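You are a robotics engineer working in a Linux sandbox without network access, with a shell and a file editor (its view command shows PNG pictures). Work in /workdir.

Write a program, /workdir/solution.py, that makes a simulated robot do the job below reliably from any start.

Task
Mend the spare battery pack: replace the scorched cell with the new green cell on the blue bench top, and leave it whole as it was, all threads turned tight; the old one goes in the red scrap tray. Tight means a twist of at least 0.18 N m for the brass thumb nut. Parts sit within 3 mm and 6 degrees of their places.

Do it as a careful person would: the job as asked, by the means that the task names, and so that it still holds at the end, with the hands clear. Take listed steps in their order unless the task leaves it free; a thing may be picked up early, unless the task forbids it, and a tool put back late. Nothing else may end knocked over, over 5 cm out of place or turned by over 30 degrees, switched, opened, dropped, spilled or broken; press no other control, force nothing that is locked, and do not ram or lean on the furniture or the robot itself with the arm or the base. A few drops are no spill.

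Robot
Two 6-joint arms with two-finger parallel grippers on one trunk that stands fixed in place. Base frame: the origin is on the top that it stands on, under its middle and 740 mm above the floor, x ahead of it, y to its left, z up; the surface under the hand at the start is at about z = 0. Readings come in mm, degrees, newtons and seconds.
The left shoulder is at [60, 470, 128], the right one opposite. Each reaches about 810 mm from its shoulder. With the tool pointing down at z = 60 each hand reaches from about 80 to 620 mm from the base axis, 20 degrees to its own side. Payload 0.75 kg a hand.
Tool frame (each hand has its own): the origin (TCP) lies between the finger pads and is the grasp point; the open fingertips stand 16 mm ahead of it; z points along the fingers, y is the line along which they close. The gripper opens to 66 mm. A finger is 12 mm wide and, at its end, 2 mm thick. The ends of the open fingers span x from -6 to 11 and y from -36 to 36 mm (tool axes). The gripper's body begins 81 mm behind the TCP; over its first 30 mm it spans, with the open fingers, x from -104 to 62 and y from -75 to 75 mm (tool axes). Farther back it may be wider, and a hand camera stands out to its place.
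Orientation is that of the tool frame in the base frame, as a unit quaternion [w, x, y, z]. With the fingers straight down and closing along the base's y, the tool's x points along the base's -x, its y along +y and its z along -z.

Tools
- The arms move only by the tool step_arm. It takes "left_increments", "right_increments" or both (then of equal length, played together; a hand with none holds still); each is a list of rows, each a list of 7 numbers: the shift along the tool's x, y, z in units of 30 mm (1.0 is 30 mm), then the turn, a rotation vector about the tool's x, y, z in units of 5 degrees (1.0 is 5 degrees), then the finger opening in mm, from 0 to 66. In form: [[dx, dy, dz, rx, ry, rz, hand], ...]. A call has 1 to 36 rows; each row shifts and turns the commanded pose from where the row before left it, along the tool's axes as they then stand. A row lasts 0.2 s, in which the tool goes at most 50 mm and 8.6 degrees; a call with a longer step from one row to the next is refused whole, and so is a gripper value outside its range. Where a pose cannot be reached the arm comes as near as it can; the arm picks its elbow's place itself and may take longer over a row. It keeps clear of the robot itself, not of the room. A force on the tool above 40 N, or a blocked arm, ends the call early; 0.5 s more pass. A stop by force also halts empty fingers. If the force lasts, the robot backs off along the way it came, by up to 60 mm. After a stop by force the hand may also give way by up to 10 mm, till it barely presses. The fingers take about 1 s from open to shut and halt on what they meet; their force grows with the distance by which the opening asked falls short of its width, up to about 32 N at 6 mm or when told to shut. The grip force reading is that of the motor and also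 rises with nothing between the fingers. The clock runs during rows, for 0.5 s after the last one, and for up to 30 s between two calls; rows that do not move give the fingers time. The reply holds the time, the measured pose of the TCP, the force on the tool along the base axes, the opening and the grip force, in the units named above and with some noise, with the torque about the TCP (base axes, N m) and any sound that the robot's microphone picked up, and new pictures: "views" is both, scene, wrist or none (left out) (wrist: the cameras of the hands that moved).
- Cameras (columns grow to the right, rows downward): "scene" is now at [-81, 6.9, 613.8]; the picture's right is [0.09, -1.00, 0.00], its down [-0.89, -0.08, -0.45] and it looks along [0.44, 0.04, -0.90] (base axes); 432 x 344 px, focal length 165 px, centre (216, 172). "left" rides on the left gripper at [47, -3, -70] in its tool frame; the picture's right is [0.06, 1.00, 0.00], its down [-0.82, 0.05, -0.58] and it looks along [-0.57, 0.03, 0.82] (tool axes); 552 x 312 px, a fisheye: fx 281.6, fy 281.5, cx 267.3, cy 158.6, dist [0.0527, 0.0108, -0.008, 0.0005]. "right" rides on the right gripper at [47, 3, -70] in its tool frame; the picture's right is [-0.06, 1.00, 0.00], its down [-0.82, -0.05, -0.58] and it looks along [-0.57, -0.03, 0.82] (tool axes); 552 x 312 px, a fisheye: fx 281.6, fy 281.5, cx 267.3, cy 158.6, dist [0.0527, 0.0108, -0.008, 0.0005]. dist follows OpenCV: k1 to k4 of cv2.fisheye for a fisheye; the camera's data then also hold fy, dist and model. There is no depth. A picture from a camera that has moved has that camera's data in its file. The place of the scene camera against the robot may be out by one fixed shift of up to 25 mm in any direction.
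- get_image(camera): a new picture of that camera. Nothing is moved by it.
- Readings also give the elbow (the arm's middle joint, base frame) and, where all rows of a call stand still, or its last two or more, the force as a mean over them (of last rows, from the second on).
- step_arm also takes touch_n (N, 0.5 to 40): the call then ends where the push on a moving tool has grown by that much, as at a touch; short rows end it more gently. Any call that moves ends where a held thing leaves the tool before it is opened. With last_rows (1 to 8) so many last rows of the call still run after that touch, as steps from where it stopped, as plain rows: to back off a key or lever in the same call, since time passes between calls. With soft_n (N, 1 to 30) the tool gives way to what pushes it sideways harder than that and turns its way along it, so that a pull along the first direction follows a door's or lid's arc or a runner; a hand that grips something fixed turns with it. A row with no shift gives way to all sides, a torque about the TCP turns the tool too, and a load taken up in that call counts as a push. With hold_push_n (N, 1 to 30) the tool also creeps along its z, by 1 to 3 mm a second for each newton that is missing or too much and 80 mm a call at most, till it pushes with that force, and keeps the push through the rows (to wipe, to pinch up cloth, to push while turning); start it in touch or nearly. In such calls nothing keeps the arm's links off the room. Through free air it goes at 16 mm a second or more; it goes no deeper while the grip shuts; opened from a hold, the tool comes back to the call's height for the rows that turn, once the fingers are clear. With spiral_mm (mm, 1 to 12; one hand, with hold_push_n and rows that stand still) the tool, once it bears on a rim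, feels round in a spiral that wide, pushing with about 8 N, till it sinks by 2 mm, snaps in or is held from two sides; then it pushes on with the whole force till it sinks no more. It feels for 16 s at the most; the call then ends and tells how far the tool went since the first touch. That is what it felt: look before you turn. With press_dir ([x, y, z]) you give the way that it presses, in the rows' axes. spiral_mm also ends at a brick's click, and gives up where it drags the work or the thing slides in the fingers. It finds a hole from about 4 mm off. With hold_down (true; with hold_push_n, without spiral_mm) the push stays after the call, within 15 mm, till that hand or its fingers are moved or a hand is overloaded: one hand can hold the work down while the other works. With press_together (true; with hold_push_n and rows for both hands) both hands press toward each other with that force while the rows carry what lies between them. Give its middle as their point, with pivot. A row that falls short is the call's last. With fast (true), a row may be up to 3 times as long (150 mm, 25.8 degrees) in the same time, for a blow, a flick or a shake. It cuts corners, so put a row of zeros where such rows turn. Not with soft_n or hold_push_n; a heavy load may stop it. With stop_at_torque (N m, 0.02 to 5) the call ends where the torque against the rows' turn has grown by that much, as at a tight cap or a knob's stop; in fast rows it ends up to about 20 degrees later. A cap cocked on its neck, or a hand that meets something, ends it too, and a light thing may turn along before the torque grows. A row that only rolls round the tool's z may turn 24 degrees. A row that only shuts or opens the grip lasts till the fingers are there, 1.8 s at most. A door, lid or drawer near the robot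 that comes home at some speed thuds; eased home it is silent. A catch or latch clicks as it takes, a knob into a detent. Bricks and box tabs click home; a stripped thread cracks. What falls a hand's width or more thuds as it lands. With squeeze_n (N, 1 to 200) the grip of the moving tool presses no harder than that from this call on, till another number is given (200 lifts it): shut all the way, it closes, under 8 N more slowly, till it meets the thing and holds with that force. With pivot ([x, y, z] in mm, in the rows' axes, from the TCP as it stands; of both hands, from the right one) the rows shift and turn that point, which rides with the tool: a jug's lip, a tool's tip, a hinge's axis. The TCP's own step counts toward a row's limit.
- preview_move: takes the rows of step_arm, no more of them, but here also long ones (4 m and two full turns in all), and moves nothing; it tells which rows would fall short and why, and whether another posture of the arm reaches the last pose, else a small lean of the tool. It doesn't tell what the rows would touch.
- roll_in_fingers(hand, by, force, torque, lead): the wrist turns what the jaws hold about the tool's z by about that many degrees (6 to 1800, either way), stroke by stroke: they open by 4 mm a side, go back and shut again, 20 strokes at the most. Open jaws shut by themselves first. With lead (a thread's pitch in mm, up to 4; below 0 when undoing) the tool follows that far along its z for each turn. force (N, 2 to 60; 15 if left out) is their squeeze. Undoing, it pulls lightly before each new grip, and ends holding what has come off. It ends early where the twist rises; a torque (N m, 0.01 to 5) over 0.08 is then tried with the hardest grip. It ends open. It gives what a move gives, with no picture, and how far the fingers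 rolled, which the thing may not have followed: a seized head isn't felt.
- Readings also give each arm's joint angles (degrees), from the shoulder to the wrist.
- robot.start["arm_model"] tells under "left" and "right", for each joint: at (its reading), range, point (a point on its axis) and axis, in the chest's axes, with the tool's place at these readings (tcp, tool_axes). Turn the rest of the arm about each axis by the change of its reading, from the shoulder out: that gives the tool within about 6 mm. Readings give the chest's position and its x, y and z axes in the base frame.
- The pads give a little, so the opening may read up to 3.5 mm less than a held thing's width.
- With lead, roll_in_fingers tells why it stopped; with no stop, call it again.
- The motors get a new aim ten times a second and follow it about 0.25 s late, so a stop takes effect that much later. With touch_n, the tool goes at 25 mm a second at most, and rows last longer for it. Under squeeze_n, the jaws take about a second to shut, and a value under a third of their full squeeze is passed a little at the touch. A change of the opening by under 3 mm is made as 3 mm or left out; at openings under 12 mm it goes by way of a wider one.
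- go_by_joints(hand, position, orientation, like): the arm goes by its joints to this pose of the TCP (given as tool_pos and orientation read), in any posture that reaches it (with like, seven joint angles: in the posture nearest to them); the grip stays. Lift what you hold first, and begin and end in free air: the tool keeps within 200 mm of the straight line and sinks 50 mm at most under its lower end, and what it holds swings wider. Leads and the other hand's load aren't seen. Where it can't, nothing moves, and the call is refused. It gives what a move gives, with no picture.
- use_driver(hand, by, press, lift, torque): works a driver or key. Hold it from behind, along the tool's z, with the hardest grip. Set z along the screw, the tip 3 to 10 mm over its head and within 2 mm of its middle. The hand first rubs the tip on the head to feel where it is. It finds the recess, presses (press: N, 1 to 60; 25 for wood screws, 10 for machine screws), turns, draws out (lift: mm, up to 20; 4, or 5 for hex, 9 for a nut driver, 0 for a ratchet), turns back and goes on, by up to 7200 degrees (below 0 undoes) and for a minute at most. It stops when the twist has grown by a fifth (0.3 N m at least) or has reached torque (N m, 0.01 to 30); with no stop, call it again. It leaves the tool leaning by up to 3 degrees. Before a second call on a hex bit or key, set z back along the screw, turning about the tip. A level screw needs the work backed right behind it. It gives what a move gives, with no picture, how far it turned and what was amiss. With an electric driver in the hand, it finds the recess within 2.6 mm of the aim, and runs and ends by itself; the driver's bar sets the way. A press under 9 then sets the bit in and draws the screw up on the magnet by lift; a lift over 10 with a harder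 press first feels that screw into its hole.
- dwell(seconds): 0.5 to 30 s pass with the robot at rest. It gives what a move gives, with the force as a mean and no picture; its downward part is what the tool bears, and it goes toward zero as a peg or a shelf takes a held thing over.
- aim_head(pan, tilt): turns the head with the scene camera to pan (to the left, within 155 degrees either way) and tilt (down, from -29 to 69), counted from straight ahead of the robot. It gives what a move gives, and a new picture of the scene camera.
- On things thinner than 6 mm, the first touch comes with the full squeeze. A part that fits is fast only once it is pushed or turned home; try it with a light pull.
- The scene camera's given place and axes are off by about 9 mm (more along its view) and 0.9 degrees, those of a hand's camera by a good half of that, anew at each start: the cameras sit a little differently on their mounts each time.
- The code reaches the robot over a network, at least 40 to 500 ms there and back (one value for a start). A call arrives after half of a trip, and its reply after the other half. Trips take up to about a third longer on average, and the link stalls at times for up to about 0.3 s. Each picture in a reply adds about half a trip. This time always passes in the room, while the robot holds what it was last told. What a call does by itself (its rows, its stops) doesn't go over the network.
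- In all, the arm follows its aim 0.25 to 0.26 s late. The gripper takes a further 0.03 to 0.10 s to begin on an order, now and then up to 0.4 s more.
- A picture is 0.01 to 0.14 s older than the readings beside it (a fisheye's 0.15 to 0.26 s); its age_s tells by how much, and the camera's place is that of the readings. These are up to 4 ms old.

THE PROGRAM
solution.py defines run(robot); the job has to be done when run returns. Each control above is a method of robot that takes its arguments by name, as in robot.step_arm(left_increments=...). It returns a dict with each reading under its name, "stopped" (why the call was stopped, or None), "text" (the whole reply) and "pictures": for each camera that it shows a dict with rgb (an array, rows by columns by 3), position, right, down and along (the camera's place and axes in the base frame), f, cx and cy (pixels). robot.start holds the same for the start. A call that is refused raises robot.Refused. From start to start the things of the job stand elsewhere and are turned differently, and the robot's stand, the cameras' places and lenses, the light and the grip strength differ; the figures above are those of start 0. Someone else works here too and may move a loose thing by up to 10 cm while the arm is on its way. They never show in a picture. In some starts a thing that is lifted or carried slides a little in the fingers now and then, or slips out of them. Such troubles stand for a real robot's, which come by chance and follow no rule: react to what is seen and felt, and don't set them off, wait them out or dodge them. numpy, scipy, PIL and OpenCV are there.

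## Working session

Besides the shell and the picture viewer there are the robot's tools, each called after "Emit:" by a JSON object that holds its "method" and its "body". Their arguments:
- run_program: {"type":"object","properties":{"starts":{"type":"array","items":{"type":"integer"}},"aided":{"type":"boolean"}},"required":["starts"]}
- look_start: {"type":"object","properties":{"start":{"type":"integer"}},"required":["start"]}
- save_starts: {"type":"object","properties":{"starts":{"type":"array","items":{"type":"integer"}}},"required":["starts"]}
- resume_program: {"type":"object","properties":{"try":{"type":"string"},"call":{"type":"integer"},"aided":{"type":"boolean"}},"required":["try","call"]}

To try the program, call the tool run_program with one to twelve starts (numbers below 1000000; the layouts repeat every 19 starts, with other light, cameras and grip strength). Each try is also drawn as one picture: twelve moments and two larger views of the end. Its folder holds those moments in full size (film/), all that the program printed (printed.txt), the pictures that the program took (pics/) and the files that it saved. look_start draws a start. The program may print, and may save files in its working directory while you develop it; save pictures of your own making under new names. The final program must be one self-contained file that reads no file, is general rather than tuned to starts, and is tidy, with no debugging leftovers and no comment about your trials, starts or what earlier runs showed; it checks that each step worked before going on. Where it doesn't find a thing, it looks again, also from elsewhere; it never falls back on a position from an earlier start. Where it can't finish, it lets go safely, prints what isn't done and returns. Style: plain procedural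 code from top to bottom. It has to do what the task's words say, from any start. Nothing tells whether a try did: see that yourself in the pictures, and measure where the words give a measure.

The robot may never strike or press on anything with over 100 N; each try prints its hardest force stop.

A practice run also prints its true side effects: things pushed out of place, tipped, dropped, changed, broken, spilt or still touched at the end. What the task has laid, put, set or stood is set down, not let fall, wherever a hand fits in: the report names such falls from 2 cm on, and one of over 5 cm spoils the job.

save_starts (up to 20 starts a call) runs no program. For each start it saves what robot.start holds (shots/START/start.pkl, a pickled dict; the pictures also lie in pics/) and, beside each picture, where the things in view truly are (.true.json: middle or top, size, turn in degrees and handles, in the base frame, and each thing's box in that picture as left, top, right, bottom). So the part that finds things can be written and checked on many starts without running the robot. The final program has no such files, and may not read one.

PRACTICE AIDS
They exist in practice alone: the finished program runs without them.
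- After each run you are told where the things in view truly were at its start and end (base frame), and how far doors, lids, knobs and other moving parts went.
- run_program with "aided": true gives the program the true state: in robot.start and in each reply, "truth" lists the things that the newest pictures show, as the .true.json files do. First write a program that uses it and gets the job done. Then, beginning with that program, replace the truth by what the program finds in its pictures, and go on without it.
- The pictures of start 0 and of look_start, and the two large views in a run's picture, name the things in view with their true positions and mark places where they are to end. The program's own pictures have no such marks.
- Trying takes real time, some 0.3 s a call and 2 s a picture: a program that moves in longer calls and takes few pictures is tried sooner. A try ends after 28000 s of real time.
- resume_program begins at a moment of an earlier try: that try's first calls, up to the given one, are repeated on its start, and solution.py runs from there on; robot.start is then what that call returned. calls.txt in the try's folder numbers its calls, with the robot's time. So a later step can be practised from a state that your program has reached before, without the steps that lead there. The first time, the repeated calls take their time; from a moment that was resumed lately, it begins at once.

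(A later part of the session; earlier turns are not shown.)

```bash
cd /workdir && cat src/_head.py src/a_geom.py src/b_edges.py src/c_parts.py src/d_arm.py
```

```text
from itertools import product
from types import SimpleNamespace as Record

import cv2
import numpy as np
from numpy.linalg import inv, norm
from scipy.linalg import block_diag
from scipy.spatial.transform import Rotation


# ------------------------------------------------------------------ geometry
# Poses are 4 x 4 matrices in millimetres; angles are in degrees.

def rotation(vector):
    return cv2.Rodrigues(np.radians(np.asarray(vector, float)))[0]


def rotation_vector(matrix):
    return Rotation.from_matrix(matrix[:3, :3]).as_rotvec(degrees=True)


def pose(position=(0, 0, 0), turn=(0, 0, 0)):
    """A pose from a position and a rotation (a vector or a matrix)."""
    result = np.eye(4)
    result[:3, :3] = turn if np.ndim(turn) == 2 else rotation(turn)
    result[:3, 3] = position
    return result


def flat(x, y, z=0.0, yaw=0.0):
    return pose((x, y, z), (0, 0, yaw))


def nudged(base, step):
    """The pose after a shift and a turn (six numbers) along its own axes."""
    return base @ pose(step[:3], step[3:])


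def difference(base, other):
    """The six numbers that nudge base onto other."""
    between = inv(base) @ other
    return np.r_[between[:3, 3], rotation_vector(between)]


def raised(base, height):
    return flat(0, 0, height) @ base


def placed(base, points):
    return np.asarray(points, float) @ base[:3, :3].T + base[:3, 3]


def heading(base):
    return np.degrees(np.arctan2(base[1, 0], base[0, 0]))


def wrapped(angle):
    return (angle + 180) % 360 - 180


def tool_pose(position, yaw, pitch=0.0):
    """Fingers down, the camera looking toward yaw; pitch swings the fingers that way."""
    return flat(*position, yaw) @ pose(turn=(0, 180 - pitch, 0))


def squared(matrix):
    left, _, right = np.linalg.svd(np.array(matrix, float))
    return left @ right


# ------------------------------------------------------------------ shapes and their edges
# A shape is a list of upright blocks with rounded corners; one without height is a mark.
# A block's weight tells how much its edges count in a fit; loose blocks shift and turn together within their play.

NEAR_REACHES, WIDE_REACHES = (6, 4, 3, 2, 2), (11, 8, 5, 3.5, 2.5, 2, 2)
PLAY = np.array([0.7, 0.7, 0.4])


def block(half_x, half_y, corner, bottom, top, colour=None, x=0.0, weight=1.0):
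    return Record(half=np.array([half_x, half_y], float), corner=corner, bottom=bottom, top=top,
                  colour=colour, middle=np.array([x, 0.0]), weight=weight, loose=False)


def disc(radius, bottom, top, colour=None, x=0.0, weight=1.0):
    return block(radius, radius, radius, bottom, top, colour, x, weight)


def lifted(shape, height, x=0.0, weight=1.0, loose=False):
    return [Record(**{**vars(b), "bottom": b.bottom + height, "top": b.top + height, "middle": b.middle + (x, 0),
                      "weight": b.weight * weight, "loose": loose}) for b in shape]


def outline(b, spacing):
    """Points round a block and their outward normals, in plan."""
    inner = b.half - b.corner
    count = max(3, int(np.pi / 2 * b.corner / spacing * 1.5))
    points, normals = [], []
    for quarter, signs in enumerate(((1, 1), (-1, 1), (-1, -1), (1, -1))):
        angles = (quarter + (np.arange(count) + 0.5) / count) * np.pi / 2
        arc = np.c_[np.cos(angles), np.sin(angles)]
        side = np.array([-np.sin(quarter * np.pi / 2), np.cos(quarter * np.pi / 2)])
        length = 2 * inner[quarter % 2]
        steps = int(length / spacing)
        along = np.outer((np.arange(steps) + 0.5) * length / max(steps, 1), (-side[1], side[0]))
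        points += [inner * signs + b.corner * arc, inner * signs + b.corner * side + along]
        normals += [arc, np.tile(side, (steps, 1))]
    return np.vstack(points) + b.middle, np.vstack(normals)


def hidden_by(b, points, eye):
    """Which points does the block hide from the eye?"""
    rays = eye - points
    rays[np.abs(rays) < 1e-9] = 1e-9
    low = (np.r_[b.middle - b.half, b.bottom] + 0.05 - points) / rays
    high = (np.r_[b.middle + b.half, b.top] - 0.05 - points) / rays
    enter, leave = np.minimum(low, high).max(1), np.maximum(low, high).min(1)
    if b.corner == b.half[0]:
        offset = points[:, :2] - b.middle
        square = (rays[:, :2] ** 2).sum(1)
        nearest = -(offset * rays[:, :2]).sum(1) / square
        depth = nearest ** 2 - ((offset ** 2).sum(1) - b.corner ** 2) / square
        enter = np.maximum(enter, nearest - np.sqrt(np.maximum(depth, 0)))
        leave = np.minimum(leave, nearest + np.sqrt(np.maximum(depth, 0)))
    return (leave > np.maximum(enter, 0) + 1e-6) & (enter < 1)


def visible_edges(shape, eye, spacing=2.5):
    """Points on the outlines and marks that the eye sees, with their directions, weights and looseness."""
    found = []
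    for b in shape:
        if not b.weight:
            continue
        plan, normals = outline(b, spacing)
        facing = ((eye[:2] - plan) * normals).sum(1) > 0
        along = np.c_[-normals[:, 1], normals[:, 0], np.zeros(len(plan))]
        rims = [(b.top, facing != (eye[2] > b.top)), (b.bottom, facing != (eye[2] < b.bottom))]
        if b.top == b.bottom:
            rims = [(b.top, np.ones(len(plan), bool))]
        points = [np.c_[plan, np.full(len(plan), z)][shown] for z, shown in rims]
        directions = [along[shown] for _, shown in rims]
        heights = np.arange(b.bottom + spacing / 2, b.top, spacing)
        for k in np.flatnonzero(facing != np.roll(facing, 1)):
            centre = plan[k] - b.corner * normals[k]
            to_eye = eye[:2] - centre
            angle = np.arctan2(to_eye[1], to_eye[0]) + (-1 if facing[k] else 1) * np.arccos(
                min(1.0, b.corner / norm(to_eye)))
            rim = centre + b.corner * np.array([np.cos(angle), np.sin(angle)])
            points.append(np.c_[np.tile(rim, (len(heights), 1)), heights])
            directions.append(np.tile((0.0, 0.0, 1.0), (len(heights), 1)))
        points, directions = np.vstack(points), np.vstack(directions)
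        shown = np.ones(len(points), bool)
        for other in shape:
            if other is not b and other.top > other.bottom:
                shown &= ~hidden_by(other, points, eye)
        found.append((points[shown], directions[shown], np.full(shown.sum(), b.weight),
                      np.full(shown.sum(), bool(b.loose))))
    return [np.concatenate(part) for part in zip(*found)]


def project(picture, points):
    """Pixels of points given in the camera's axes."""
    lens = picture.lens
    radius = np.hypot(points[..., 0], points[..., 1]) + 1e-9
    if lens.get("model") == "fisheye":
        angle = np.arctan2(radius, points[..., 2])
        spread = angle * np.polyval([*lens["dist"][::-1], 1], np.minimum(angle, 1.4) ** 2)
    else:
        spread = radius / np.maximum(points[..., 2], 1e-3)
    focal = (lens["f"], lens.get("fy", lens["f"]))
    return points[..., :2] * (spread / radius)[..., None] * focal + (lens["cx"], lens["cy"])


def sample(image, pixels):
    grid = np.clip(pixels, -1e4, 1e4).astype(np.float32)
    return cv2.remap(image, grid if grid.ndim == 3 else grid[:, None], None, cv2.INTER_LINEAR)


def nearest_edges(picture, pixels, normals, reach):
    """How far along each normal the likeliest edge lies, how strong it is and whether it can be seen."""
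    steps = np.arange(-reach - 1, reach + 1.01, 0.5)
    lines = pixels[:, None] + steps[:, None] * normals[:, None]
    across = (normals[:, ::-1] * (1.2, -1.2))[:, None]
    profile = sum(sample(picture.rgb, lines + side * across) for side in (-1, 0, 1)) / 3
    slope = norm(profile[:, 2:] - profile[:, :-2], axis=2)
    steps, clear = steps[1:-1], sample(picture.clear, lines)[:, 1:-1] > 0.99
    peak = np.zeros_like(clear)
    peak[:, 1:-1] = (slope[:, 1:-1] >= slope[:, :-2]) & (slope[:, 1:-1] > slope[:, 2:])
    merit = (peak & clear) * np.sqrt(slope) * np.exp(-(steps / reach) ** 2)
    rows, best = np.arange(len(pixels)), np.clip(merit.argmax(1), 1, len(steps) - 2)
    before, top, after = (slope[rows, best + k] for k in (-1, 0, 1))
    offset = steps[best] + np.clip((before - after) / np.minimum(before - 2 * top + after, -1e-6), -2, 2) / 4
    return offset, top * (merit[rows, best] > 0), clear[:, len(steps) // 2]


def edge_pixels(picture, relative, points, directions):
    """Where edge points fall in the picture, and the directions across them there."""
    pixels = project(picture, placed(relative, points))
    tangents = project(picture, placed(relative, points + 0.1 * directions)) - pixels
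    return pixels, tangents[:, ::-1] * (1, -1) / (norm(tangents, axis=1, keepdims=True) + 1e-12)


def slide_to_edges(picture, shape, relative):
    """The shift along a long shape's x that best brings its crosswise edges onto the picture's."""
    points, directions, *_ = visible_edges(shape, inv(relative)[:3, 3])
    crosswise = abs(directions[:, 0]) < 0.7
    shifts, scores = np.arange(-60, 60.1, 1.0), []
    for shift in shifts:
        pixels, normals = edge_pixels(picture, relative, points[crosswise] + (shift, 0, 0), directions[crosswise])
        step = norm(sample(picture.rgb, pixels + 1.5 * normals) - sample(picture.rgb, pixels - 1.5 * normals), axis=2)
        scores.append(((np.minimum(step / 25, 1) - 0.5) * sample(picture.clear, pixels)).sum())
    return shifts[np.argmax(scores)]


def fit_edges(picture, edges_for, seen_from, prior, covariance, start=None, reaches=NEAR_REACHES):
    """Adjust a state so that a shape's edges lie on the picture's.

    seen_from(state) is the shape's pose in the camera's axes, edges_for(eye) its edges.
    """
    stiffness = block_diag(inv(covariance), np.diag(PLAY ** -2))
    state, play = np.array(prior if start is None else start, float), np.zeros(3)
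    result = Record(state=state, covariance=covariance, support=0.0, share=0.0)
    for reach in reaches:
        relative = seen_from(state)
        points, directions, worth, loose = edges_for(inv(relative)[:3, 3])
        if len(points) < 8:
            return result
        points = np.where(loose[:, None], placed(flat(*play[:2], 0, play[2]), points), points)
        pixels, normals = edge_pixels(picture, relative, points, directions)
        offsets, strength, clear = nearest_edges(picture, pixels, normals, reach)
        used = clear & (strength > 2.5)
        if used.sum() < 8:
            return result
        by_pose = np.stack([((project(picture, placed(nudged(relative, step), points)) - pixels)
                             * normals).sum(1) for step in np.eye(6) * 0.01], 1) / 0.01
        by_state = np.stack([difference(relative, seen_from(state + step))
                             for step in np.eye(len(state)) * 0.01], 1) / 0.01
        slopes = np.c_[by_pose @ by_state, by_pose[:, [0, 1, 5]] * loose[:, None]]
        width, change = max(0.6, 0.3 * reach), np.zeros(len(stiffness))
        trust = used * worth * np.minimum(strength / 12, 1) / width ** 2 / max(2, worth[used].sum() / 60)
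        for _ in range(5):
            weights = trust / (1 + ((offsets - slopes @ change) / width) ** 2) ** 2
            normal = slopes.T @ (slopes * weights[:, None]) + stiffness
            change = np.linalg.solve(normal, slopes.T @ (weights * offsets) - stiffness @ np.r_[state - prior, play])
        state, play = state + change[:-3], play + change[-3:]
    slack = np.hypot(1.2, 0.35 * picture.lens["f"] / norm(placed(relative, points), axis=1))
    agree = used * np.exp(-((offsets - slopes @ change) / slack) ** 2) * np.minimum(strength / 6, 1)
    crosswise = clear & (abs(directions[:, 0]) < 0.7)
    share = min(agree.sum() / clear.sum(), (agree[crosswise].sum() + 2) / (crosswise.sum() + 2))
    strain = np.r_[state - prior, play] @ stiffness @ np.r_[state - prior, play]
    return Record(state=state, covariance=inv(normal)[:-3, :-3], share=share, support=share * agree.sum() - strain)

# ------------------------------------------------------------------ the things of the job
# Each shape has its origin under its middle and its x along its length.

STUD_X, STUD_TOP, CUP_TOP = (-92.0, 92.0), 126.0, 28.0
SLOT_X = (-60.0, -20.0, 20.0, 60.0)
SEAT = {"cell": 14.0, "spacer": 76.0, "board": 84.7, "hood": 14.0, "nut": 116.0}
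CELL_LENGTH, CRADLE_HEIGHT, TRAY_FLOOR = 70.0, 22.0, 4.0
NUT_REST = 122.0
LYING = pose(turn=(0, 90, 0)) @ flat(0, 0, -CELL_LENGTH / 2)

NUT = [disc(13, 5, 15.35), disc(12.5, 15.5, 15.5, "yellow", weight=0), disc(3.15, 16, 16, weight=2)]
HOOD = [block(110.6, 27.5, 4.4, 0.4, 102, "grey"), *(disc(3.7, 102, 102, x=x) for x in STUD_X)]
BOARD = [block(102.8, 18.9, 3.4, 5.3, 6.4, "green"), block(15.5, 12, 0.5, 6.4, 22.5, weight=0.4),
         *(disc(3.6, 6.4, 6.4, x=x) for x in STUD_X)]
SPACER = [block(105, 22, 4.6, 0.2, 13.4, "yellow"), *(disc(9.3, 13.4, 13.4, x=x) for x in SLOT_X),
          *(disc(3.5, 13.4, 13.4, x=x) for x in STUD_X)]
NEW_CELL = [disc(16, 0.6, 55, "green"), disc(16, 55, 69.4, "red"), disc(13, 0, 0.6), disc(7, 69.4, 70.2)]
OLD_CELL = [disc(16, 0.6, 69.4, "brown")]
TRAY = [block(65, 55, 10, 1, 32, "red")]
BASE = [block(119.9, 45.8, 3.6, 3.3, 12, "dark"), *(disc(2.65, 14, STUD_TOP, x=x) for x in STUD_X),
        *(disc(18.7, 14, CUP_TOP, x=x, weight=0) for x in SLOT_X)]

# The gripper's body as a rectangle, and the trunk, thinned by as much as that rectangle is too wide.
GRIPPER_BODY = np.mgrid[-104:63:20.75, -75:76:18.75, -81:-80].reshape(3, -1).T
TRUNK = [disc(60, 0, 110), disc(16, 110, 600)]

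# How each is held from above: the tool's height over its foot, its width, the opening that frees it,
# and how high over its seat it first meets the studs or the cup's rim.
GRIPS = {"nut": Record(height=20, width=26, opening=42, entry=4),
         "hood": Record(height=95, width=55, opening=66, entry=13),
         "board": Record(height=26.5, width=24, opening=42, entry=36.5),
         "spacer": Record(height=18.5, width=44, opening=60, entry=42),
         "old cell": Record(height=65, width=32, opening=46, entry=14),
         "new cell": Record(height=65, width=32, opening=46, entry=14)}

# ------------------------------------------------------------------ the arms
# An arm's errors are twelve numbers: six for the joints' readings and six for the camera's mount.

JOINTS = [0, 1, 3, 4, 5, 6]
JOINT_DOUBT = (1.0, 0.8, 0.8, 2.5, 2.5, 4.0)
MOUNT_DOUBT = (4.0, 4.0, 6.0, 0.35, 0.35, 0.35)


def new_arm(robot, name):
    start = robot.start
    model, lens = start["arm_model"][name], start["pictures"][name]
    chest = np.array(start["chest position"])
    axes = np.array(model["axis"])[JOINTS]
    arm = Record(robot=robot, name=name, axes=axes / norm(axes, axis=1, keepdims=True),
                 points=np.array(model["point"])[JOINTS] + chest,
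                 home=np.array(model["at"])[JOINTS], limits=np.array(model["range"])[JOINTS],
                 home_tool=pose(model["tcp"] + chest, squared(model["tool_axes"]).T),
                 errors=np.zeros(12), doubt=np.diag(np.r_[JOINT_DOUBT, MOUNT_DOUBT, np.ones(6)] ** 2),
                 balance=first_balance(lens["rgb"]), sightings=0, trim=np.zeros(6), opening=66.0,
                 load=None, hold=None, lost=None)
    arm.shoulder, arm.spin = arm.points[1], np.sign(arm.axes[5] @ arm.home_tool[:3, 2])
    take_readings(arm, start)
    arm.aim, arm.last_view = arm.joints, arm.joints
    camera = pose(lens["position"], squared([lens["right"], lens["down"], lens["along"]]).T)
    arm.mount = inv(forward(arm, arm.joints)) @ camera
    return arm


def chain(arm, joints):
    """The tool's pose, and how it shifts and turns for a degree of each joint."""
    moved, axes, points = np.eye(4), [], []
    for axis, point, angle in zip(arm.axes, arm.points, joints - arm.home):
        axes.append(moved[:3, :3] @ axis)
        points.append(placed(moved, point))
        turn = rotation(axis * angle)
        moved = moved @ pose(point - turn @ point, turn)
    tool = moved @ arm.home_tool
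    return tool, np.c_[np.radians(np.cross(axes, tool[:3, 3] - points)), axes].T


def forward(arm, joints):
    return chain(arm, joints)[0]


def gap(base, other):
    """The shift and turn from one pose to another, along the base frame's axes."""
    return np.r_[other[:3, 3] - base[:3, 3], rotation_vector(other[:3, :3] @ base[:3, :3].T)]


def take_readings(arm, reply):
    """Blend the rounded joint angles with the tool's pose into finer angles."""
    w, x, y, z = reply[arm.name + "_orientation"]
    read = pose(reply[arm.name + "_tool_pos"], Rotation.from_quat([x, y, z, w]).as_matrix())
    joints = np.array(reply[arm.name + "_joint angles"])[JOINTS]
    tool, slopes = chain(arm, joints)
    weights = 1 / np.repeat([0.08, 0.05, 0.035], [3, 3, 6])
    arm.joints = joints + np.linalg.lstsq(np.vstack([slopes, np.eye(6)]) * weights[:, None],
                                          np.r_[gap(tool, read), np.zeros(6)] * weights, rcond=None)[0]
    arm.width = reply[arm.name + "_gripper_width"]
    arm.twist = np.dot(reply[arm.name + "_torque"], tool[:3, 2])
    arm.stopped = reply.get("stopped")


def tool_now(arm):
    return forward(arm, arm.joints + arm.errors[:6])


def mount_of(arm, errors=None):
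    return nudged(arm.mount, (arm.errors if errors is None else errors)[6:12])


def camera_of(arm, picture, errors=None):
    errors = arm.errors if errors is None else errors
    return forward(arm, picture.joints + errors[:6]) @ mount_of(arm, errors)


def joints_for(arm, goal):
    """The joint readings at which the tool truly has this pose, with the elbow up; None out of reach."""
    joints = np.array([bearing(arm, goal[:3, 3]) * arm.axes[0, 2], 0, 80, 0, 95, 0.0])
    turn = forward(arm, joints)[:3, :3].T @ goal[:3, :3]
    joints[5] = arm.spin * np.degrees(np.arctan2(turn[1, 0] - turn[0, 1], turn[0, 0] + turn[1, 1]))
    weights = np.repeat([1.0, 3.0], 3)
    for _ in range(40):
        tool, slopes = chain(arm, joints)
        miss, slopes = gap(tool, goal) * weights, slopes * weights[:, None]
        if norm(miss) < 0.01:
            return wrapped(joints - arm.errors[:6])
        step = np.linalg.solve(slopes.T @ slopes + 0.003 * np.eye(6), slopes.T @ miss)
        joints = joints + step * min(1, 20 / abs(step).max())
    return None


def bearing(arm, point):
    return np.degrees(np.arctan2(point[1] - arm.shoulder[1], point[0] - arm.shoulder[0]))


def radius_of(arm, point):
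    return norm(np.asarray(point)[..., :2] - arm.shoulder[:2], axis=-1)


def strain_of(arm, goal):
    """0 for a comfortable pose, more for one near full stretch or a joint's end."""
    joints = joints_for(arm, goal)
    if joints is None:
        return 1000.0
    stretch = norm(placed(goal, (0, 0, -200)) - arm.shoulder)
    beyond = np.maximum(arm.limits[:, 0] + 8 - joints, joints - arm.limits[:, 1] + 8)
    return max(stretch - 565, 0) + 10 * np.maximum(beyond, 0).sum()
```

```bash
cd /workdir && cat src/f_find.py src/g_motion.py src/h_survey.py
```

```text
# ------------------------------------------------------------------ finding things

def new_thing(name, shape, turns, seat=None, level=None):
    """turns: through how many degrees about the upright the thing has to be sought.

    seat is its pose in the pack when it is put on; spot is its pose there now, or None while it is off.
    level is the height at which it rests flat, if that is known; watcher is the arm that saw it last;
    tried lists the tool's poses in which it has been reached for in vain.
    """
    return Record(name=name, shape=shape, turns=turns, pose=None, seat=seat, spot=seat, level=level, watcher=None,
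                  doubt=np.array([8, 8, 1.5, 0.6, 0.6, 4]), tried=[])


def levelled(place, level):
    """The nearest pose that stands upright or lies flat at a height."""
    axis = place[:3, 2]
    wanted = axis * (0, 0, 1) if abs(axis[2]) > 0.7 else axis * (1, 1, 0)
    return pose((*place[:2, 3], level), rotation(np.degrees(np.cross(axis, wanted / norm(wanted)))) @ place[:3, :3])


def colour_probes(shape):
    """Points that should and should not show a colour: (colour, points, weight) for each group."""
    groups = []
    for b in shape:
        if b.colour is None:
            continue
        plan, normals = outline(b, b.half.sum() / 7)
        inside = np.vstack([plan - 3 * normals, (plan[::2] - b.middle) * (0.8, 0.4) + b.middle])
        inset = min(3, (b.top - b.bottom) / 4)
        for z in (b.bottom + inset, b.top - inset):
            for ring, weight in ((inside, 1.0), (plan + 5 * normals, -0.5)):
                groups.append((b.colour, np.c_[ring, np.full(len(ring), z)], weight / len(ring)))
    return groups


def telling(shape, colour, points, weight, eye):
    """Which probes tell something from this eye: inner ones not hidden, outer ones off the outline."""
    shown = np.ones(len(points), bool)
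    for b in shape:
        if b.top > b.bottom and (b.colour == colour) == (weight < 0):
            shown &= ~hidden_by(b, points if weight > 0 else 3 * points - 2 * eye, eye)
    return points[shown]


def colour_votes(picture, colour, pixels):
    """1 where the colour shows, -1 where it does not and 0 where nothing can be seen."""
    return sample((2 * picture.colours[colour].astype(np.float32) - 1) * picture.clear, pixels)


def colour_match(picture, shape, relative):
    """How well the colours agree with a shape at a pose in the camera's axes, from -1 to 1."""
    agreed, seen = 0.0, 1e-6
    for colour, points, weight in colour_probes(shape):
        points = telling(shape, colour, points, weight, inv(relative)[:3, 3])
        if len(points):
            pixels = project(picture, placed(relative, points))
            agreed += weight * colour_votes(picture, colour, pixels).sum()
            seen += abs(weight) * sample(picture.clear, pixels).sum()
    return agreed / seen


def search(picture, camera, thing, around, span, count=3):
    """The likeliest poses of a thing by its colours, shifted by up to span and turned from a pose."""
    cell = 2.0 if span < 130 else 4.0
    reach, size = int(140 / cell), 2 * int(span / cell) + 1
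    steps = (np.arange(size + 2 * reach) - reach - size // 2) * cell
    yaws = np.arange(0, max(thing.turns, 1), 4.0) - thing.turns // 8 * 4
    scores, total, layers = np.zeros((len(yaws), size, size), np.float32), 1e-6, {}
    origin, attitude = flat(*around[:3, 3]), pose(turn=around[:3, :3])
    for colour, points, weight in colour_probes(thing.shape):
        if weight > 0:
            points = telling(thing.shape, colour, points, weight, 1e5 * around[2, :3])
        points = placed(attitude, points)
        total += abs(weight) * len(points)
        turned = np.rint([placed(flat(0, 0, 0, yaw), points)[:, :2] / cell for yaw in yaws]).astype(int) + reach
        for k, height in enumerate(np.rint(points[:, 2] / 3) * 3):
            if (colour, height) not in layers:
                plane = np.stack(np.broadcast_arrays(steps[:, None], steps, height), -1)
                layers[colour, height] = colour_votes(
                    picture, colour, project(picture, placed(inv(camera) @ origin, plane)))
            layer = layers[colour, height] * np.float32(weight)
            for score, (i, j) in zip(scores, turned[:, k]):
                score += layer[i:i + size, j:j + size]
    steps = steps[reach:reach + size]
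    best = scores.max(0) / total - 0.1 * np.hypot(steps[:, None], steps) / span
    poses = []
    while len(poses) < count and best.max() > 0.05:
        i, j = np.unravel_index(best.argmax(), best.shape)
        poses.append(origin @ flat(steps[i], steps[j], 0, yaws[scores[:, i, j].argmax()]) @ attitude)
        best[np.hypot(steps[:, None] - steps[i], steps - steps[j]) < 14] = -1
    return poses


def rated(picture, shape, fit, relative):
    fit.relative, fit.colour = relative, colour_match(picture, shape, relative)
    enough = fit.support > np.clip(shape[0].half[0], 18, 30)
    fit.good = enough and fit.share > 0.5 and fit.colour > 0.4 or fit.share > 0.66 and fit.support > 40
    fit.merit = fit.support * (0.7 + max(fit.colour, 0))
    return fit


def fit_thing(arm, picture, thing, place, tracked=False, wrist=(0, 0)):
    """Fit a thing's pose, and with it the arm's errors, to a picture."""
    doubt = arm.doubt.copy()
    if not tracked:
        place = place if thing.level is None else levelled(place, thing.level)
        upright = np.kron(np.eye(2), place[:3, :3])
        doubt[12:], doubt[:, 12:] = 0, 0
        doubt[12:, 12:] = upright.T @ np.diag(thing.doubt ** 2) @ upright
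    moved = norm((picture.joints - arm.last_view)[:5])
    doubt += np.diag(np.r_[np.full(6, 0.0004 + 0.00001 * moved ** 2), np.zeros(6), 0.04, 0.04, 0, 0, 0, 0.01])

    def seen_from(state):
        return inv(camera_of(arm, picture, state)) @ nudged(place, state[12:])

    prior = np.r_[arm.errors, np.zeros(6)]
    start = prior + np.r_[0, 0, 0, wrist, np.zeros(13)]
    fit = fit_edges(picture, lambda eye: visible_edges(thing.shape, eye), seen_from, prior, doubt, start,
                    NEAR_REACHES if tracked else WIDE_REACHES)
    fit.pose, fit.tracked = nudged(place, fit.state[12:]), tracked
    return rated(picture, thing.shape, fit, seen_from(fit.state))


def locate(arm, picture, thing, span=110, around=None):
    """Update a thing's pose from a picture, if it shows there. Views of the pack also calibrate the arm."""
    is_pack, around = thing.name == "pack", thing.pose if around is None else around
    starts = search(picture, camera_of(arm, picture), thing, around, span) if span else []
    fits = [fit_thing(arm, picture, thing, place) for place in starts]
    if fits and thing.turns == 180:
        first = max(fits, key=lambda f: f.merit)
        long = thing.shape[0].half[0] > 80
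        variant = flat(slide_to_edges(picture, thing.shape, first.relative), 0) if long else flat(0, 0, 0, 90)
        fits.append(fit_thing(arm, picture, thing, first.pose @ variant))
    if thing.pose is not None:
        fits.append(fit_thing(arm, picture, thing, thing.pose, is_pack and thing.watcher is arm))
        fits[-1].merit *= 1.4 if fits[-1].tracked else 1.15
    if is_pack and thing.pose is not None and arm.sightings < 3 and all(f.share < 0.75 for f in fits):
        fits += [fit_thing(arm, picture, thing, thing.pose, wrist=wrist)
                 for wrist in np.mgrid[-7.5:7.6:1.5, -7.5:7.6:1.5].reshape(2, -1).T]
    fit = max((f for f in fits if f.good), key=lambda f: f.merit, default=None)
    log_fits(arm, picture, thing, fits, fit)  #DEV
    if fit and is_pack:
        arm.errors, arm.doubt, arm.last_view = fit.state[:12], fit.covariance, picture.joints
        arm.sightings += 1
    if fit:
        thing.pose, thing.watcher = camera_of(arm, picture) @ fit.relative, arm
    return fit


def locate_load(arm, picture):
    """Update how the held thing sits in the fingers: as before, slid down, or swung between the pads."""
    shape, camera = arm.load.shape, inv(mount_of(arm))
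    down = np.r_[-tool_now(arm)[2, :3] * (1, 0, 1), 0, 0, 0]

    def seen_from(state):
        return camera @ pose(state[:3], state[3:]) @ arm.hold

    def attempt(doubt, start=None):
        fit = fit_edges(picture, lambda eye: visible_edges(shape, eye, 1.5), seen_from, np.zeros(6), doubt, start)
        return rated(picture, shape, fit, seen_from(fit.state))

    fits = [attempt(0.7 ** 2 * np.eye(6))]
    fits[0].merit *= 1.15
    if fits[0].share < 0.75 or norm(fits[0].state) > 1.2:
        swing = 4.0 if arm.load.turns == 180 else 1.2
        loose = np.diag([1.2, 0.7, 1.2, 0.7, swing, 0.7]) ** 2 + 5 ** 2 * np.outer(down, down)
        fits += [attempt(loose, slide * down + (0, 0, 0, 0, pitch, 0))
                 for slide in (0, -4, 4, 8) for pitch in (0, -1.5 * swing, 1.5 * swing)]
    fit = max((f for f in fits if f.good), key=lambda f: f.merit, default=None)
    log_hold(arm, picture, fits, fit)  #DEV
    if fit:
        arm.hold = inv(camera) @ fit.relative
    return fit is not None


def mask_load(arm, picture):
    covered = np.zeros(picture.clear.shape, np.uint8)
    relative = inv(mount_of(arm)) @ arm.hold
    for b in arm.load.shape:
        plan, _ = outline(b, 8)
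        for z in np.linspace(b.bottom, b.top, int((b.top - b.bottom) / 6) + 2):
            pixels = project(picture, placed(relative, np.c_[plan, np.full(len(plan), z)]))
            cv2.fillPoly(covered, [np.clip(pixels, -3000, 3000).astype(np.int32)], 1)
    picture.clear = picture.clear * (1 - cv2.dilate(covered, np.ones((9, 9), np.uint8)))

# ------------------------------------------------------------------ moving

# How far each joint stays behind its aim, in degrees: by its friction, and for each 100 mm of the hand's lever.
FRICTION = np.array([0.11, 0.089, 0.203, 0.12, 0.26, 0.06])
LEVER_FRICTION = np.array([0, 0.146, 0.096, 0, 0, 0])
LEVER_SAG = np.array([0, 0.221, 0.157, 1.94, 0.535, 0])


class Trouble(Exception):
    """A step could not be done."""


def holds(arm, name):
    return -4.5 < arm.width - GRIPS[name].width < 2.0


def heed(arm, reply):
    """Take in a reply, and notice a stop or a lost load."""
    take_readings(arm, reply)
    if arm.stopped:
        arm.aim = arm.joints
    log_call(arm, reply)  #DEV
    if arm.load is not None and not holds(arm, arm.load.name):
        arm.lost, arm.load = arm.load, None
        arm.lost.pose = tool_now(arm) @ arm.hold
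        raise Trouble(f"the {arm.lost.name} slipped out of the {arm.name} hand")
    return reply


def play(arm, rows, **options):
    rows = [[float(value) for value in row] for row in rows]
    return heed(arm, arm.robot.step_arm(**{arm.name + "_increments": rows}, **options))


def still(arm, count=1):
    return [[0, 0, 0, 0, 0, 0, arm.opening]] * count


def roll_rows(arm, angle):
    count = int(abs(angle) / 23.5) + 1
    return [[0, 0, 0, 0, 0, angle / count / 5, arm.opening]] * count


def set_opening(arm, opening, **options):
    if opening != arm.opening or options:
        arm.opening = opening
        play(arm, still(arm), **options)


def look(arm):
    return new_picture(arm, play(arm, still(arm), views="wrist")["pictures"][arm.name])


def reach_for(arm, goal):
    joints = joints_for(arm, goal)
    if joints is None:
        raise Trouble(f"the {arm.name} arm cannot reach {np.round(goal[:3, 3])}")
    return joints


def lead_for(arm, wanted):
    """How far beyond some joint angles to aim so that the joints come to rest on them."""
    tool, slopes = chain(arm, wanted)
    lever = (np.degrees(slopes[:3].T) + np.cross(slopes[3:].T, -160 * tool[:3, 2]))[:, 2] / 100
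    sense = np.clip((wanted - arm.joints) / 0.1, -1, 1)
    return LEVER_SAG * lever + (FRICTION + LEVER_FRICTION * abs(lever)) * sense + arm.trim


def hop(arm, wanted):
    """A short move by the joints, which repeats more exactly than rows do."""
    aim = wanted + lead_for(arm, wanted)
    goal = forward(arm, aim)
    x, y, z, w = Rotation.from_matrix(goal[:3, :3]).as_quat().tolist()
    try:
        reply = arm.robot.go_by_joints(hand=arm.name, position=goal[:3, 3].tolist(), orientation=[w, x, y, z],
                                       like=np.insert(aim, 2, 0).tolist())
    except arm.robot.Refused:
        log_note('REFUSED hop')  #DEV
        follow(arm, arm.aim, aim, 8.0)
    else:
        arm.aim = aim
        heed(arm, reply)


def path_poses(arm, start, end, count):
    """Poses on a line between two postures, bent round the trunk and the shoulder, rolling evenly."""
    first, last = forward(arm, start)[:3, 3], forward(arm, end)[:3, 3]
    poses = []
    for part in np.linspace(0, 1, count + 1):
        point = first + part * (last - first)
        for centre, room in ((np.zeros(2), 165), (arm.shoulder[:2], 240)):
            room = min(room, norm(first[:2] - centre), norm(last[:2] - centre))
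            point[:2] = centre + (point[:2] - centre) * max(1, room / norm(point[:2] - centre))
        between = forward(arm, start + part * (end - start))
        swing = rotation((0, 0, bearing(arm, point) - bearing(arm, between[:3, 3])))
        poses.append(pose(point, swing @ between[:3, :3]))
    return poses


def follow(arm, start, end, pace):
    """Lead the aim to one posture and on to another, by pace mm a row at most."""
    count, steps = 1, None
    while steps is None or norm(steps[1:, :3], axis=1).max() > pace or norm(steps[1:, 3:], axis=1).max() > 8:
        poses = [forward(arm, arm.aim), *path_poses(arm, start, end, count)]
        steps = np.array([difference(a, b) for a, b in zip(poses, poses[1:])])
        count += 1 + count // 8
    rows = [[*step[:3] / 30, *step[3:] / 5, arm.opening] for step in steps]
    arm.aim = end
    for first in range(0, len(rows), 36):
        play(arm, rows[first:first + 36])
        if arm.stopped:
            break
    if abs(arm.aim - arm.joints).max() > 4:
        arm.aim = arm.joints


def travel(arm, goal, pace=30.0):
    """Go straight to a pose."""
    wanted, arm.trim = reach_for(arm, goal), np.zeros(6)
    for _ in range(2):
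        lead = lead_for(arm, wanted)
        follow(arm, arm.joints + lead, wanted + lead, pace)
        if abs(wanted - arm.joints).max() < 3:
            return
        if "force" in (arm.stopped or ""):
            break
    raise Trouble(f"the {arm.name} arm is held up on its way")


def shift(arm, offset, pace=15.0):
    travel(arm, flat(*offset) @ tool_now(arm), pace)


def miss_of(arm, goal, points):
    """How far the farthest of some points that ride with the tool is from its place, across the upright."""
    offsets = placed(tool_now(arm), points) - placed(goal, points)
    return max(norm(offsets[:, :2], axis=1).max(), abs(offsets[:, 2]).max() / 2)


def settle(arm, goal, tolerance, points=((0, 0, 0),)):
    """Bring the tool exactly onto a pose in free air."""
    wanted = reach_for(arm, goal)
    if abs(wanted - arm.joints).max() > 8:
        travel(arm, goal, 20.0)
    for attempt in range(8):
        if miss_of(arm, goal, points) < tolerance * (1 + 0.1 * attempt):
            break
        hop(arm, wanted)
        arm.trim = np.clip(arm.trim + 0.3 * np.clip(wanted - arm.joints, -0.5, 0.5), -0.4, 0.4)
    log_settle(arm, goal, points, attempt)  #DEV


def glide(arm, goal, step=18.0):
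    """Go to a pose in short hops till something is in the way; returns how far the tool stays short."""
    way = goal[:3, 3] - tool_now(arm)[:3, 3]
    direction, count = way / (norm(way) + 1e-9), int(norm(way) / step) + 1
    for left in np.linspace(1, 0, count + 1)[1:]:
        waypoint = flat(*(-left * way)) @ goal
        hop(arm, reach_for(arm, waypoint))
        if gap(tool_now(arm), waypoint)[:3] @ direction > 3.0 or arm.stopped:
            break
    log_settle(arm, goal, ((0, 0, 0),), 'glide')  #DEV
    return gap(tool_now(arm), goal)[:3] @ direction

# ------------------------------------------------------------------ getting to know the bench

SAFE_HEIGHT = 155.0
GRID_STEP = 5.0
GRID = np.mgrid[-350:650:GRID_STEP, -1000:1000:GRID_STEP].transpose(1, 2, 0)
LOOKOUTS = ((285, 350, 0), (250, 250, -95), (210, 290, 180))
MORE_LOOKOUTS = ((230, 120, -90), (280, 420, 70), (150, 220, -150), (300, 200, -30))


def lookout(arm, x, y, yaw):
    side = np.sign(arm.shoulder[1])
    return tool_pose((x, side * y, 305), side * yaw)


def go_home(arm):
    move_over(arm, lookout(arm, 290, 440, 0))


def move_over(arm, goal):
    """Go to a pose; for more than a short way, pass over everything that stands on the bench."""
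    here = tool_now(arm)
    height = SAFE_HEIGHT + max(0 if arm.load is None else here[2, 3] - (here @ arm.hold)[2, 3], 16)
    if norm(gap(here, goal)[:2]) > 25 or norm(gap(here, goal)[3:]) > 20:
        if here[2, 3] < height - 3:
            shift(arm, (0, 0, height - here[2, 3]), 20.0)
        if goal[2, 3] < height - 3:
            travel(arm, raised(goal, height - goal[2, 3]))
    travel(arm, goal)


def use(job, arm):
    """Get the other arm out of the way."""
    other = job.right if arm is job.left else job.left
    if radius_of(other, tool_now(other)[:3, 3]) > 260 or tool_now(other)[2, 3] < 280:
        go_home(other)
    return arm


def viewpoint(arm, target, roll, offset, height):
    """A pose near a point from which the camera sees it just ahead of the fingertips."""
    swing = bearing(arm, target)
    spot = placed(flat(*target[:2], 0, swing), (*offset, 0))[:2] - arm.shoulder[:2]
    spot = arm.shoulder[:2] + spot * np.clip(norm(spot), 260, 440) / norm(spot)
    tool = tool_pose((*spot * max(1, 170 / norm(spot)), height), swing + roll)
    sight = tool[:3, :3] @ rotation((0, -24, 0))[:, 2]
    toward = target - placed(tool, arm.mount[:3, 3])
    axis = np.cross(sight, toward / norm(toward))
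    return pose(tool[:3, 3], rotation(np.degrees(axis)) @ tool[:3, :3])


def seek(arm, thing, around=None):
    """Look for a thing from above its last place, then all over the arm's side; a second view must agree."""
    around = thing.pose if around is None else around
    views = [viewpoint(arm, around[:3, 3], roll, (-30, 0), 270) for roll in (0, 70)]
    for view in views + [lookout(arm, *spot) for spot in LOOKOUTS + MORE_LOOKOUTS]:
        if strain_of(arm, view) > 15:
            continue
        move_over(arm, view)
        picture = look_past_load(arm)
        if locate(arm, picture, thing, 120, around) or locate(arm, picture, thing, 420, around):
            move_over(arm, viewpoint(arm, thing.pose[:3, 3], -30, (-30, 20), 240))
            if locate(arm, look_past_load(arm), thing, 40):
                return
    raise Trouble(f"the {thing.name} cannot be found")


def survey(job, arm):
    """Calibrate the arm on its own fingers and on the pack, and map the free bench top."""
    set_opening(arm, 66.0)
    pictures, pack = [], job.pack
    for number, spot in enumerate(LOOKOUTS + MORE_LOOKOUTS, 1):
        travel(arm, lookout(arm, *spot), 45.0)
        pictures.append(look(arm))
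        if number >= len(LOOKOUTS) and calibrate_mount(arm, pictures):
            break
    else:
        raise Trouble(f"the {arm.name} camera does not show its fingers")
    middle = flat(190, 130)
    if pack.pose is None and not any(locate(arm, picture, pack, 320, middle) for picture in pictures):
        seek(arm, pack, middle)
    for roll, offset, height in ((-20, (-70, 0), 285), (-100, (-10, -70), 250), (-35, (-120, -90), 230),
                                 (35, (-120, 90), 275), (100, (0, 60), 245), (40, (-20, 0), 220)):
        view = viewpoint(arm, placed(pack.pose, (0, 0, 90)), roll, offset, height)
        if strain_of(arm, view) < 15:
            travel(arm, view, 45.0)
            pictures.append(look(arm))
            locate(arm, pictures[-1], pack)
    while arm.sightings < 4:
        seek(arm, pack)
    for picture in pictures:
        points = placed(inv(camera_of(arm, picture)), np.dstack([GRID, np.zeros(GRID.shape[:2])]))
        job.free |= (colour_votes(picture, "blue", project(picture, points)) > 0.9) & (norm(points, axis=2) < 700)
    job.open_air = cv2.morphologyEx(job.free.astype(np.uint8), cv2.MORPH_CLOSE, np.ones((35, 35))) > 0


def grid_cells(points):
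    cells = np.rint((points[..., :2] - GRID[0, 0]) / GRID_STEP).astype(int)
    return np.clip(cells, 0, np.array(GRID.shape[:2]) - 1)


def footprint(shape, place):
    plan, _ = outline(shape[0], 28)
    corners = np.vstack([np.c_[plan, np.full(len(plan), z)] for z in (shape[0].bottom, shape[0].top)])
    return np.unique(placed(place, corners)[:, :2].round(), axis=0)


def room_map(job, standing):
    """For each cell of the bench map, the distance to its edge or to one of these (thing, pose) pairs."""
    free = np.pad(job.free[1:-1, 1:-1], 1).astype(np.uint8)
    for thing, place in standing:
        corners = grid_cells(footprint(thing.shape, place))
        cv2.fillConvexPoly(free, cv2.convexHull(corners[:, ::-1].astype(np.int32)), 0)
    return cv2.distanceTransform(free, cv2.DIST_L2, 5) * GRID_STEP


def best_spot(job, arm, thing, standing, pull):
    """A score and the best pose on the bench for a thing and the gripper over it, drawn a little one way."""
    hold = arm.hold if thing is arm.load else inv(top_grip(thing.name, 0, 10))
    rest = np.eye(4) if abs(hold[2, 2]) > 0.7 else raised(LYING, 16)
    grip, foot = rest @ inv(hold), footprint(thing.shape, rest)
    body = placed(grip, GRIPPER_BODY[::2])[:, :2]
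    body *= 0.6 if thing.name == "hood" else 0.9
    tall = [(other, place) for other, place in standing
            if max(b.top for b in other.shape) > grip[2, 3] + 50 and (thing.name, other.name) != ("nut", "hood")]
    room, headroom = room_map(job, standing), room_map(job, tall)
    spots = GRID[::2, ::2][room[::2, ::2] > 35]
    from_trunk = norm(spots - np.clip(spots, (-200, 0), (0, 0)), axis=1)
    spots = spots[(abs(radius_of(arm, spots) - 330) < 125) & (from_trunk > 195)
                  & (spots[:, 1] * np.sign(arm.shoulder[1]) > 90)]
    bearings, awkward = bearing(arm, spots.T), 0.04 * abs(radius_of(arm, spots) - 320)
    best = (-np.inf, -np.inf, None)
    for yaw in range(0, 360, 15) if len(spots) else ():
        turned = flat(0, 0, 0, yaw)
        clear, above = (area[tuple(grid_cells(spots[:, None] + points @ turned[:2, :2].T).T)].min(0)
                        for area, points in ((room, foot), (headroom, body)))
        roll = abs(wrapped(heading(turned @ grip) + 180 - bearings))
        score = np.minimum(clear, 45) + np.minimum(above, 25) - awkward - 0.04 * roll
        score[(clear < 24) | (above < 8) | (roll > 150)] = -np.inf
        k = (score + spots @ pull).argmax()
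        if score[k] + spots[k] @ pull > best[0]:
            best = (score[k] + spots[k] @ pull, score[k], flat(*spots[k], 0, yaw) @ rest)
    return best[1:]


def free_spot(job, arm):
    """A pose on the bench for the held thing that leaves room for the parts still to come off."""
    things = [thing for thing in [*job.parts.values(), *job.nuts] if thing is not arm.load]
    waiting = [part for part in job.parts.values() if part.spot is not None and arm is job.left]
    queue = sorted([arm.load, *waiting], key=lambda thing: -thing.shape[0].half.prod())
    best, best_score, chance = None, -np.inf, np.random.default_rng(0)
    for attempt in range(40):
        standing = [(thing, thing.pose) for thing in [job.pack, *things] if thing.spot is None]
        worst = np.inf
        for thing in queue:
            score, place = best_spot(job, arm, thing, standing, chance.normal(0, 0.1, 2) * (attempt > 0))
            worst = min(worst, score)
            if worst <= best_score:
                break
            standing.append((thing, place))
        else:
            best, best_score = next(place for thing, place in standing if thing is arm.load), worst
        if best_score > 58:
            break
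    if best is None:
        raise Trouble(f"the bench has no room for the {arm.load.name}")
    log_note('spot', arm.load.name, best[:2, 3], heading(best), best_score, attempt)  #DEV
    return best
```

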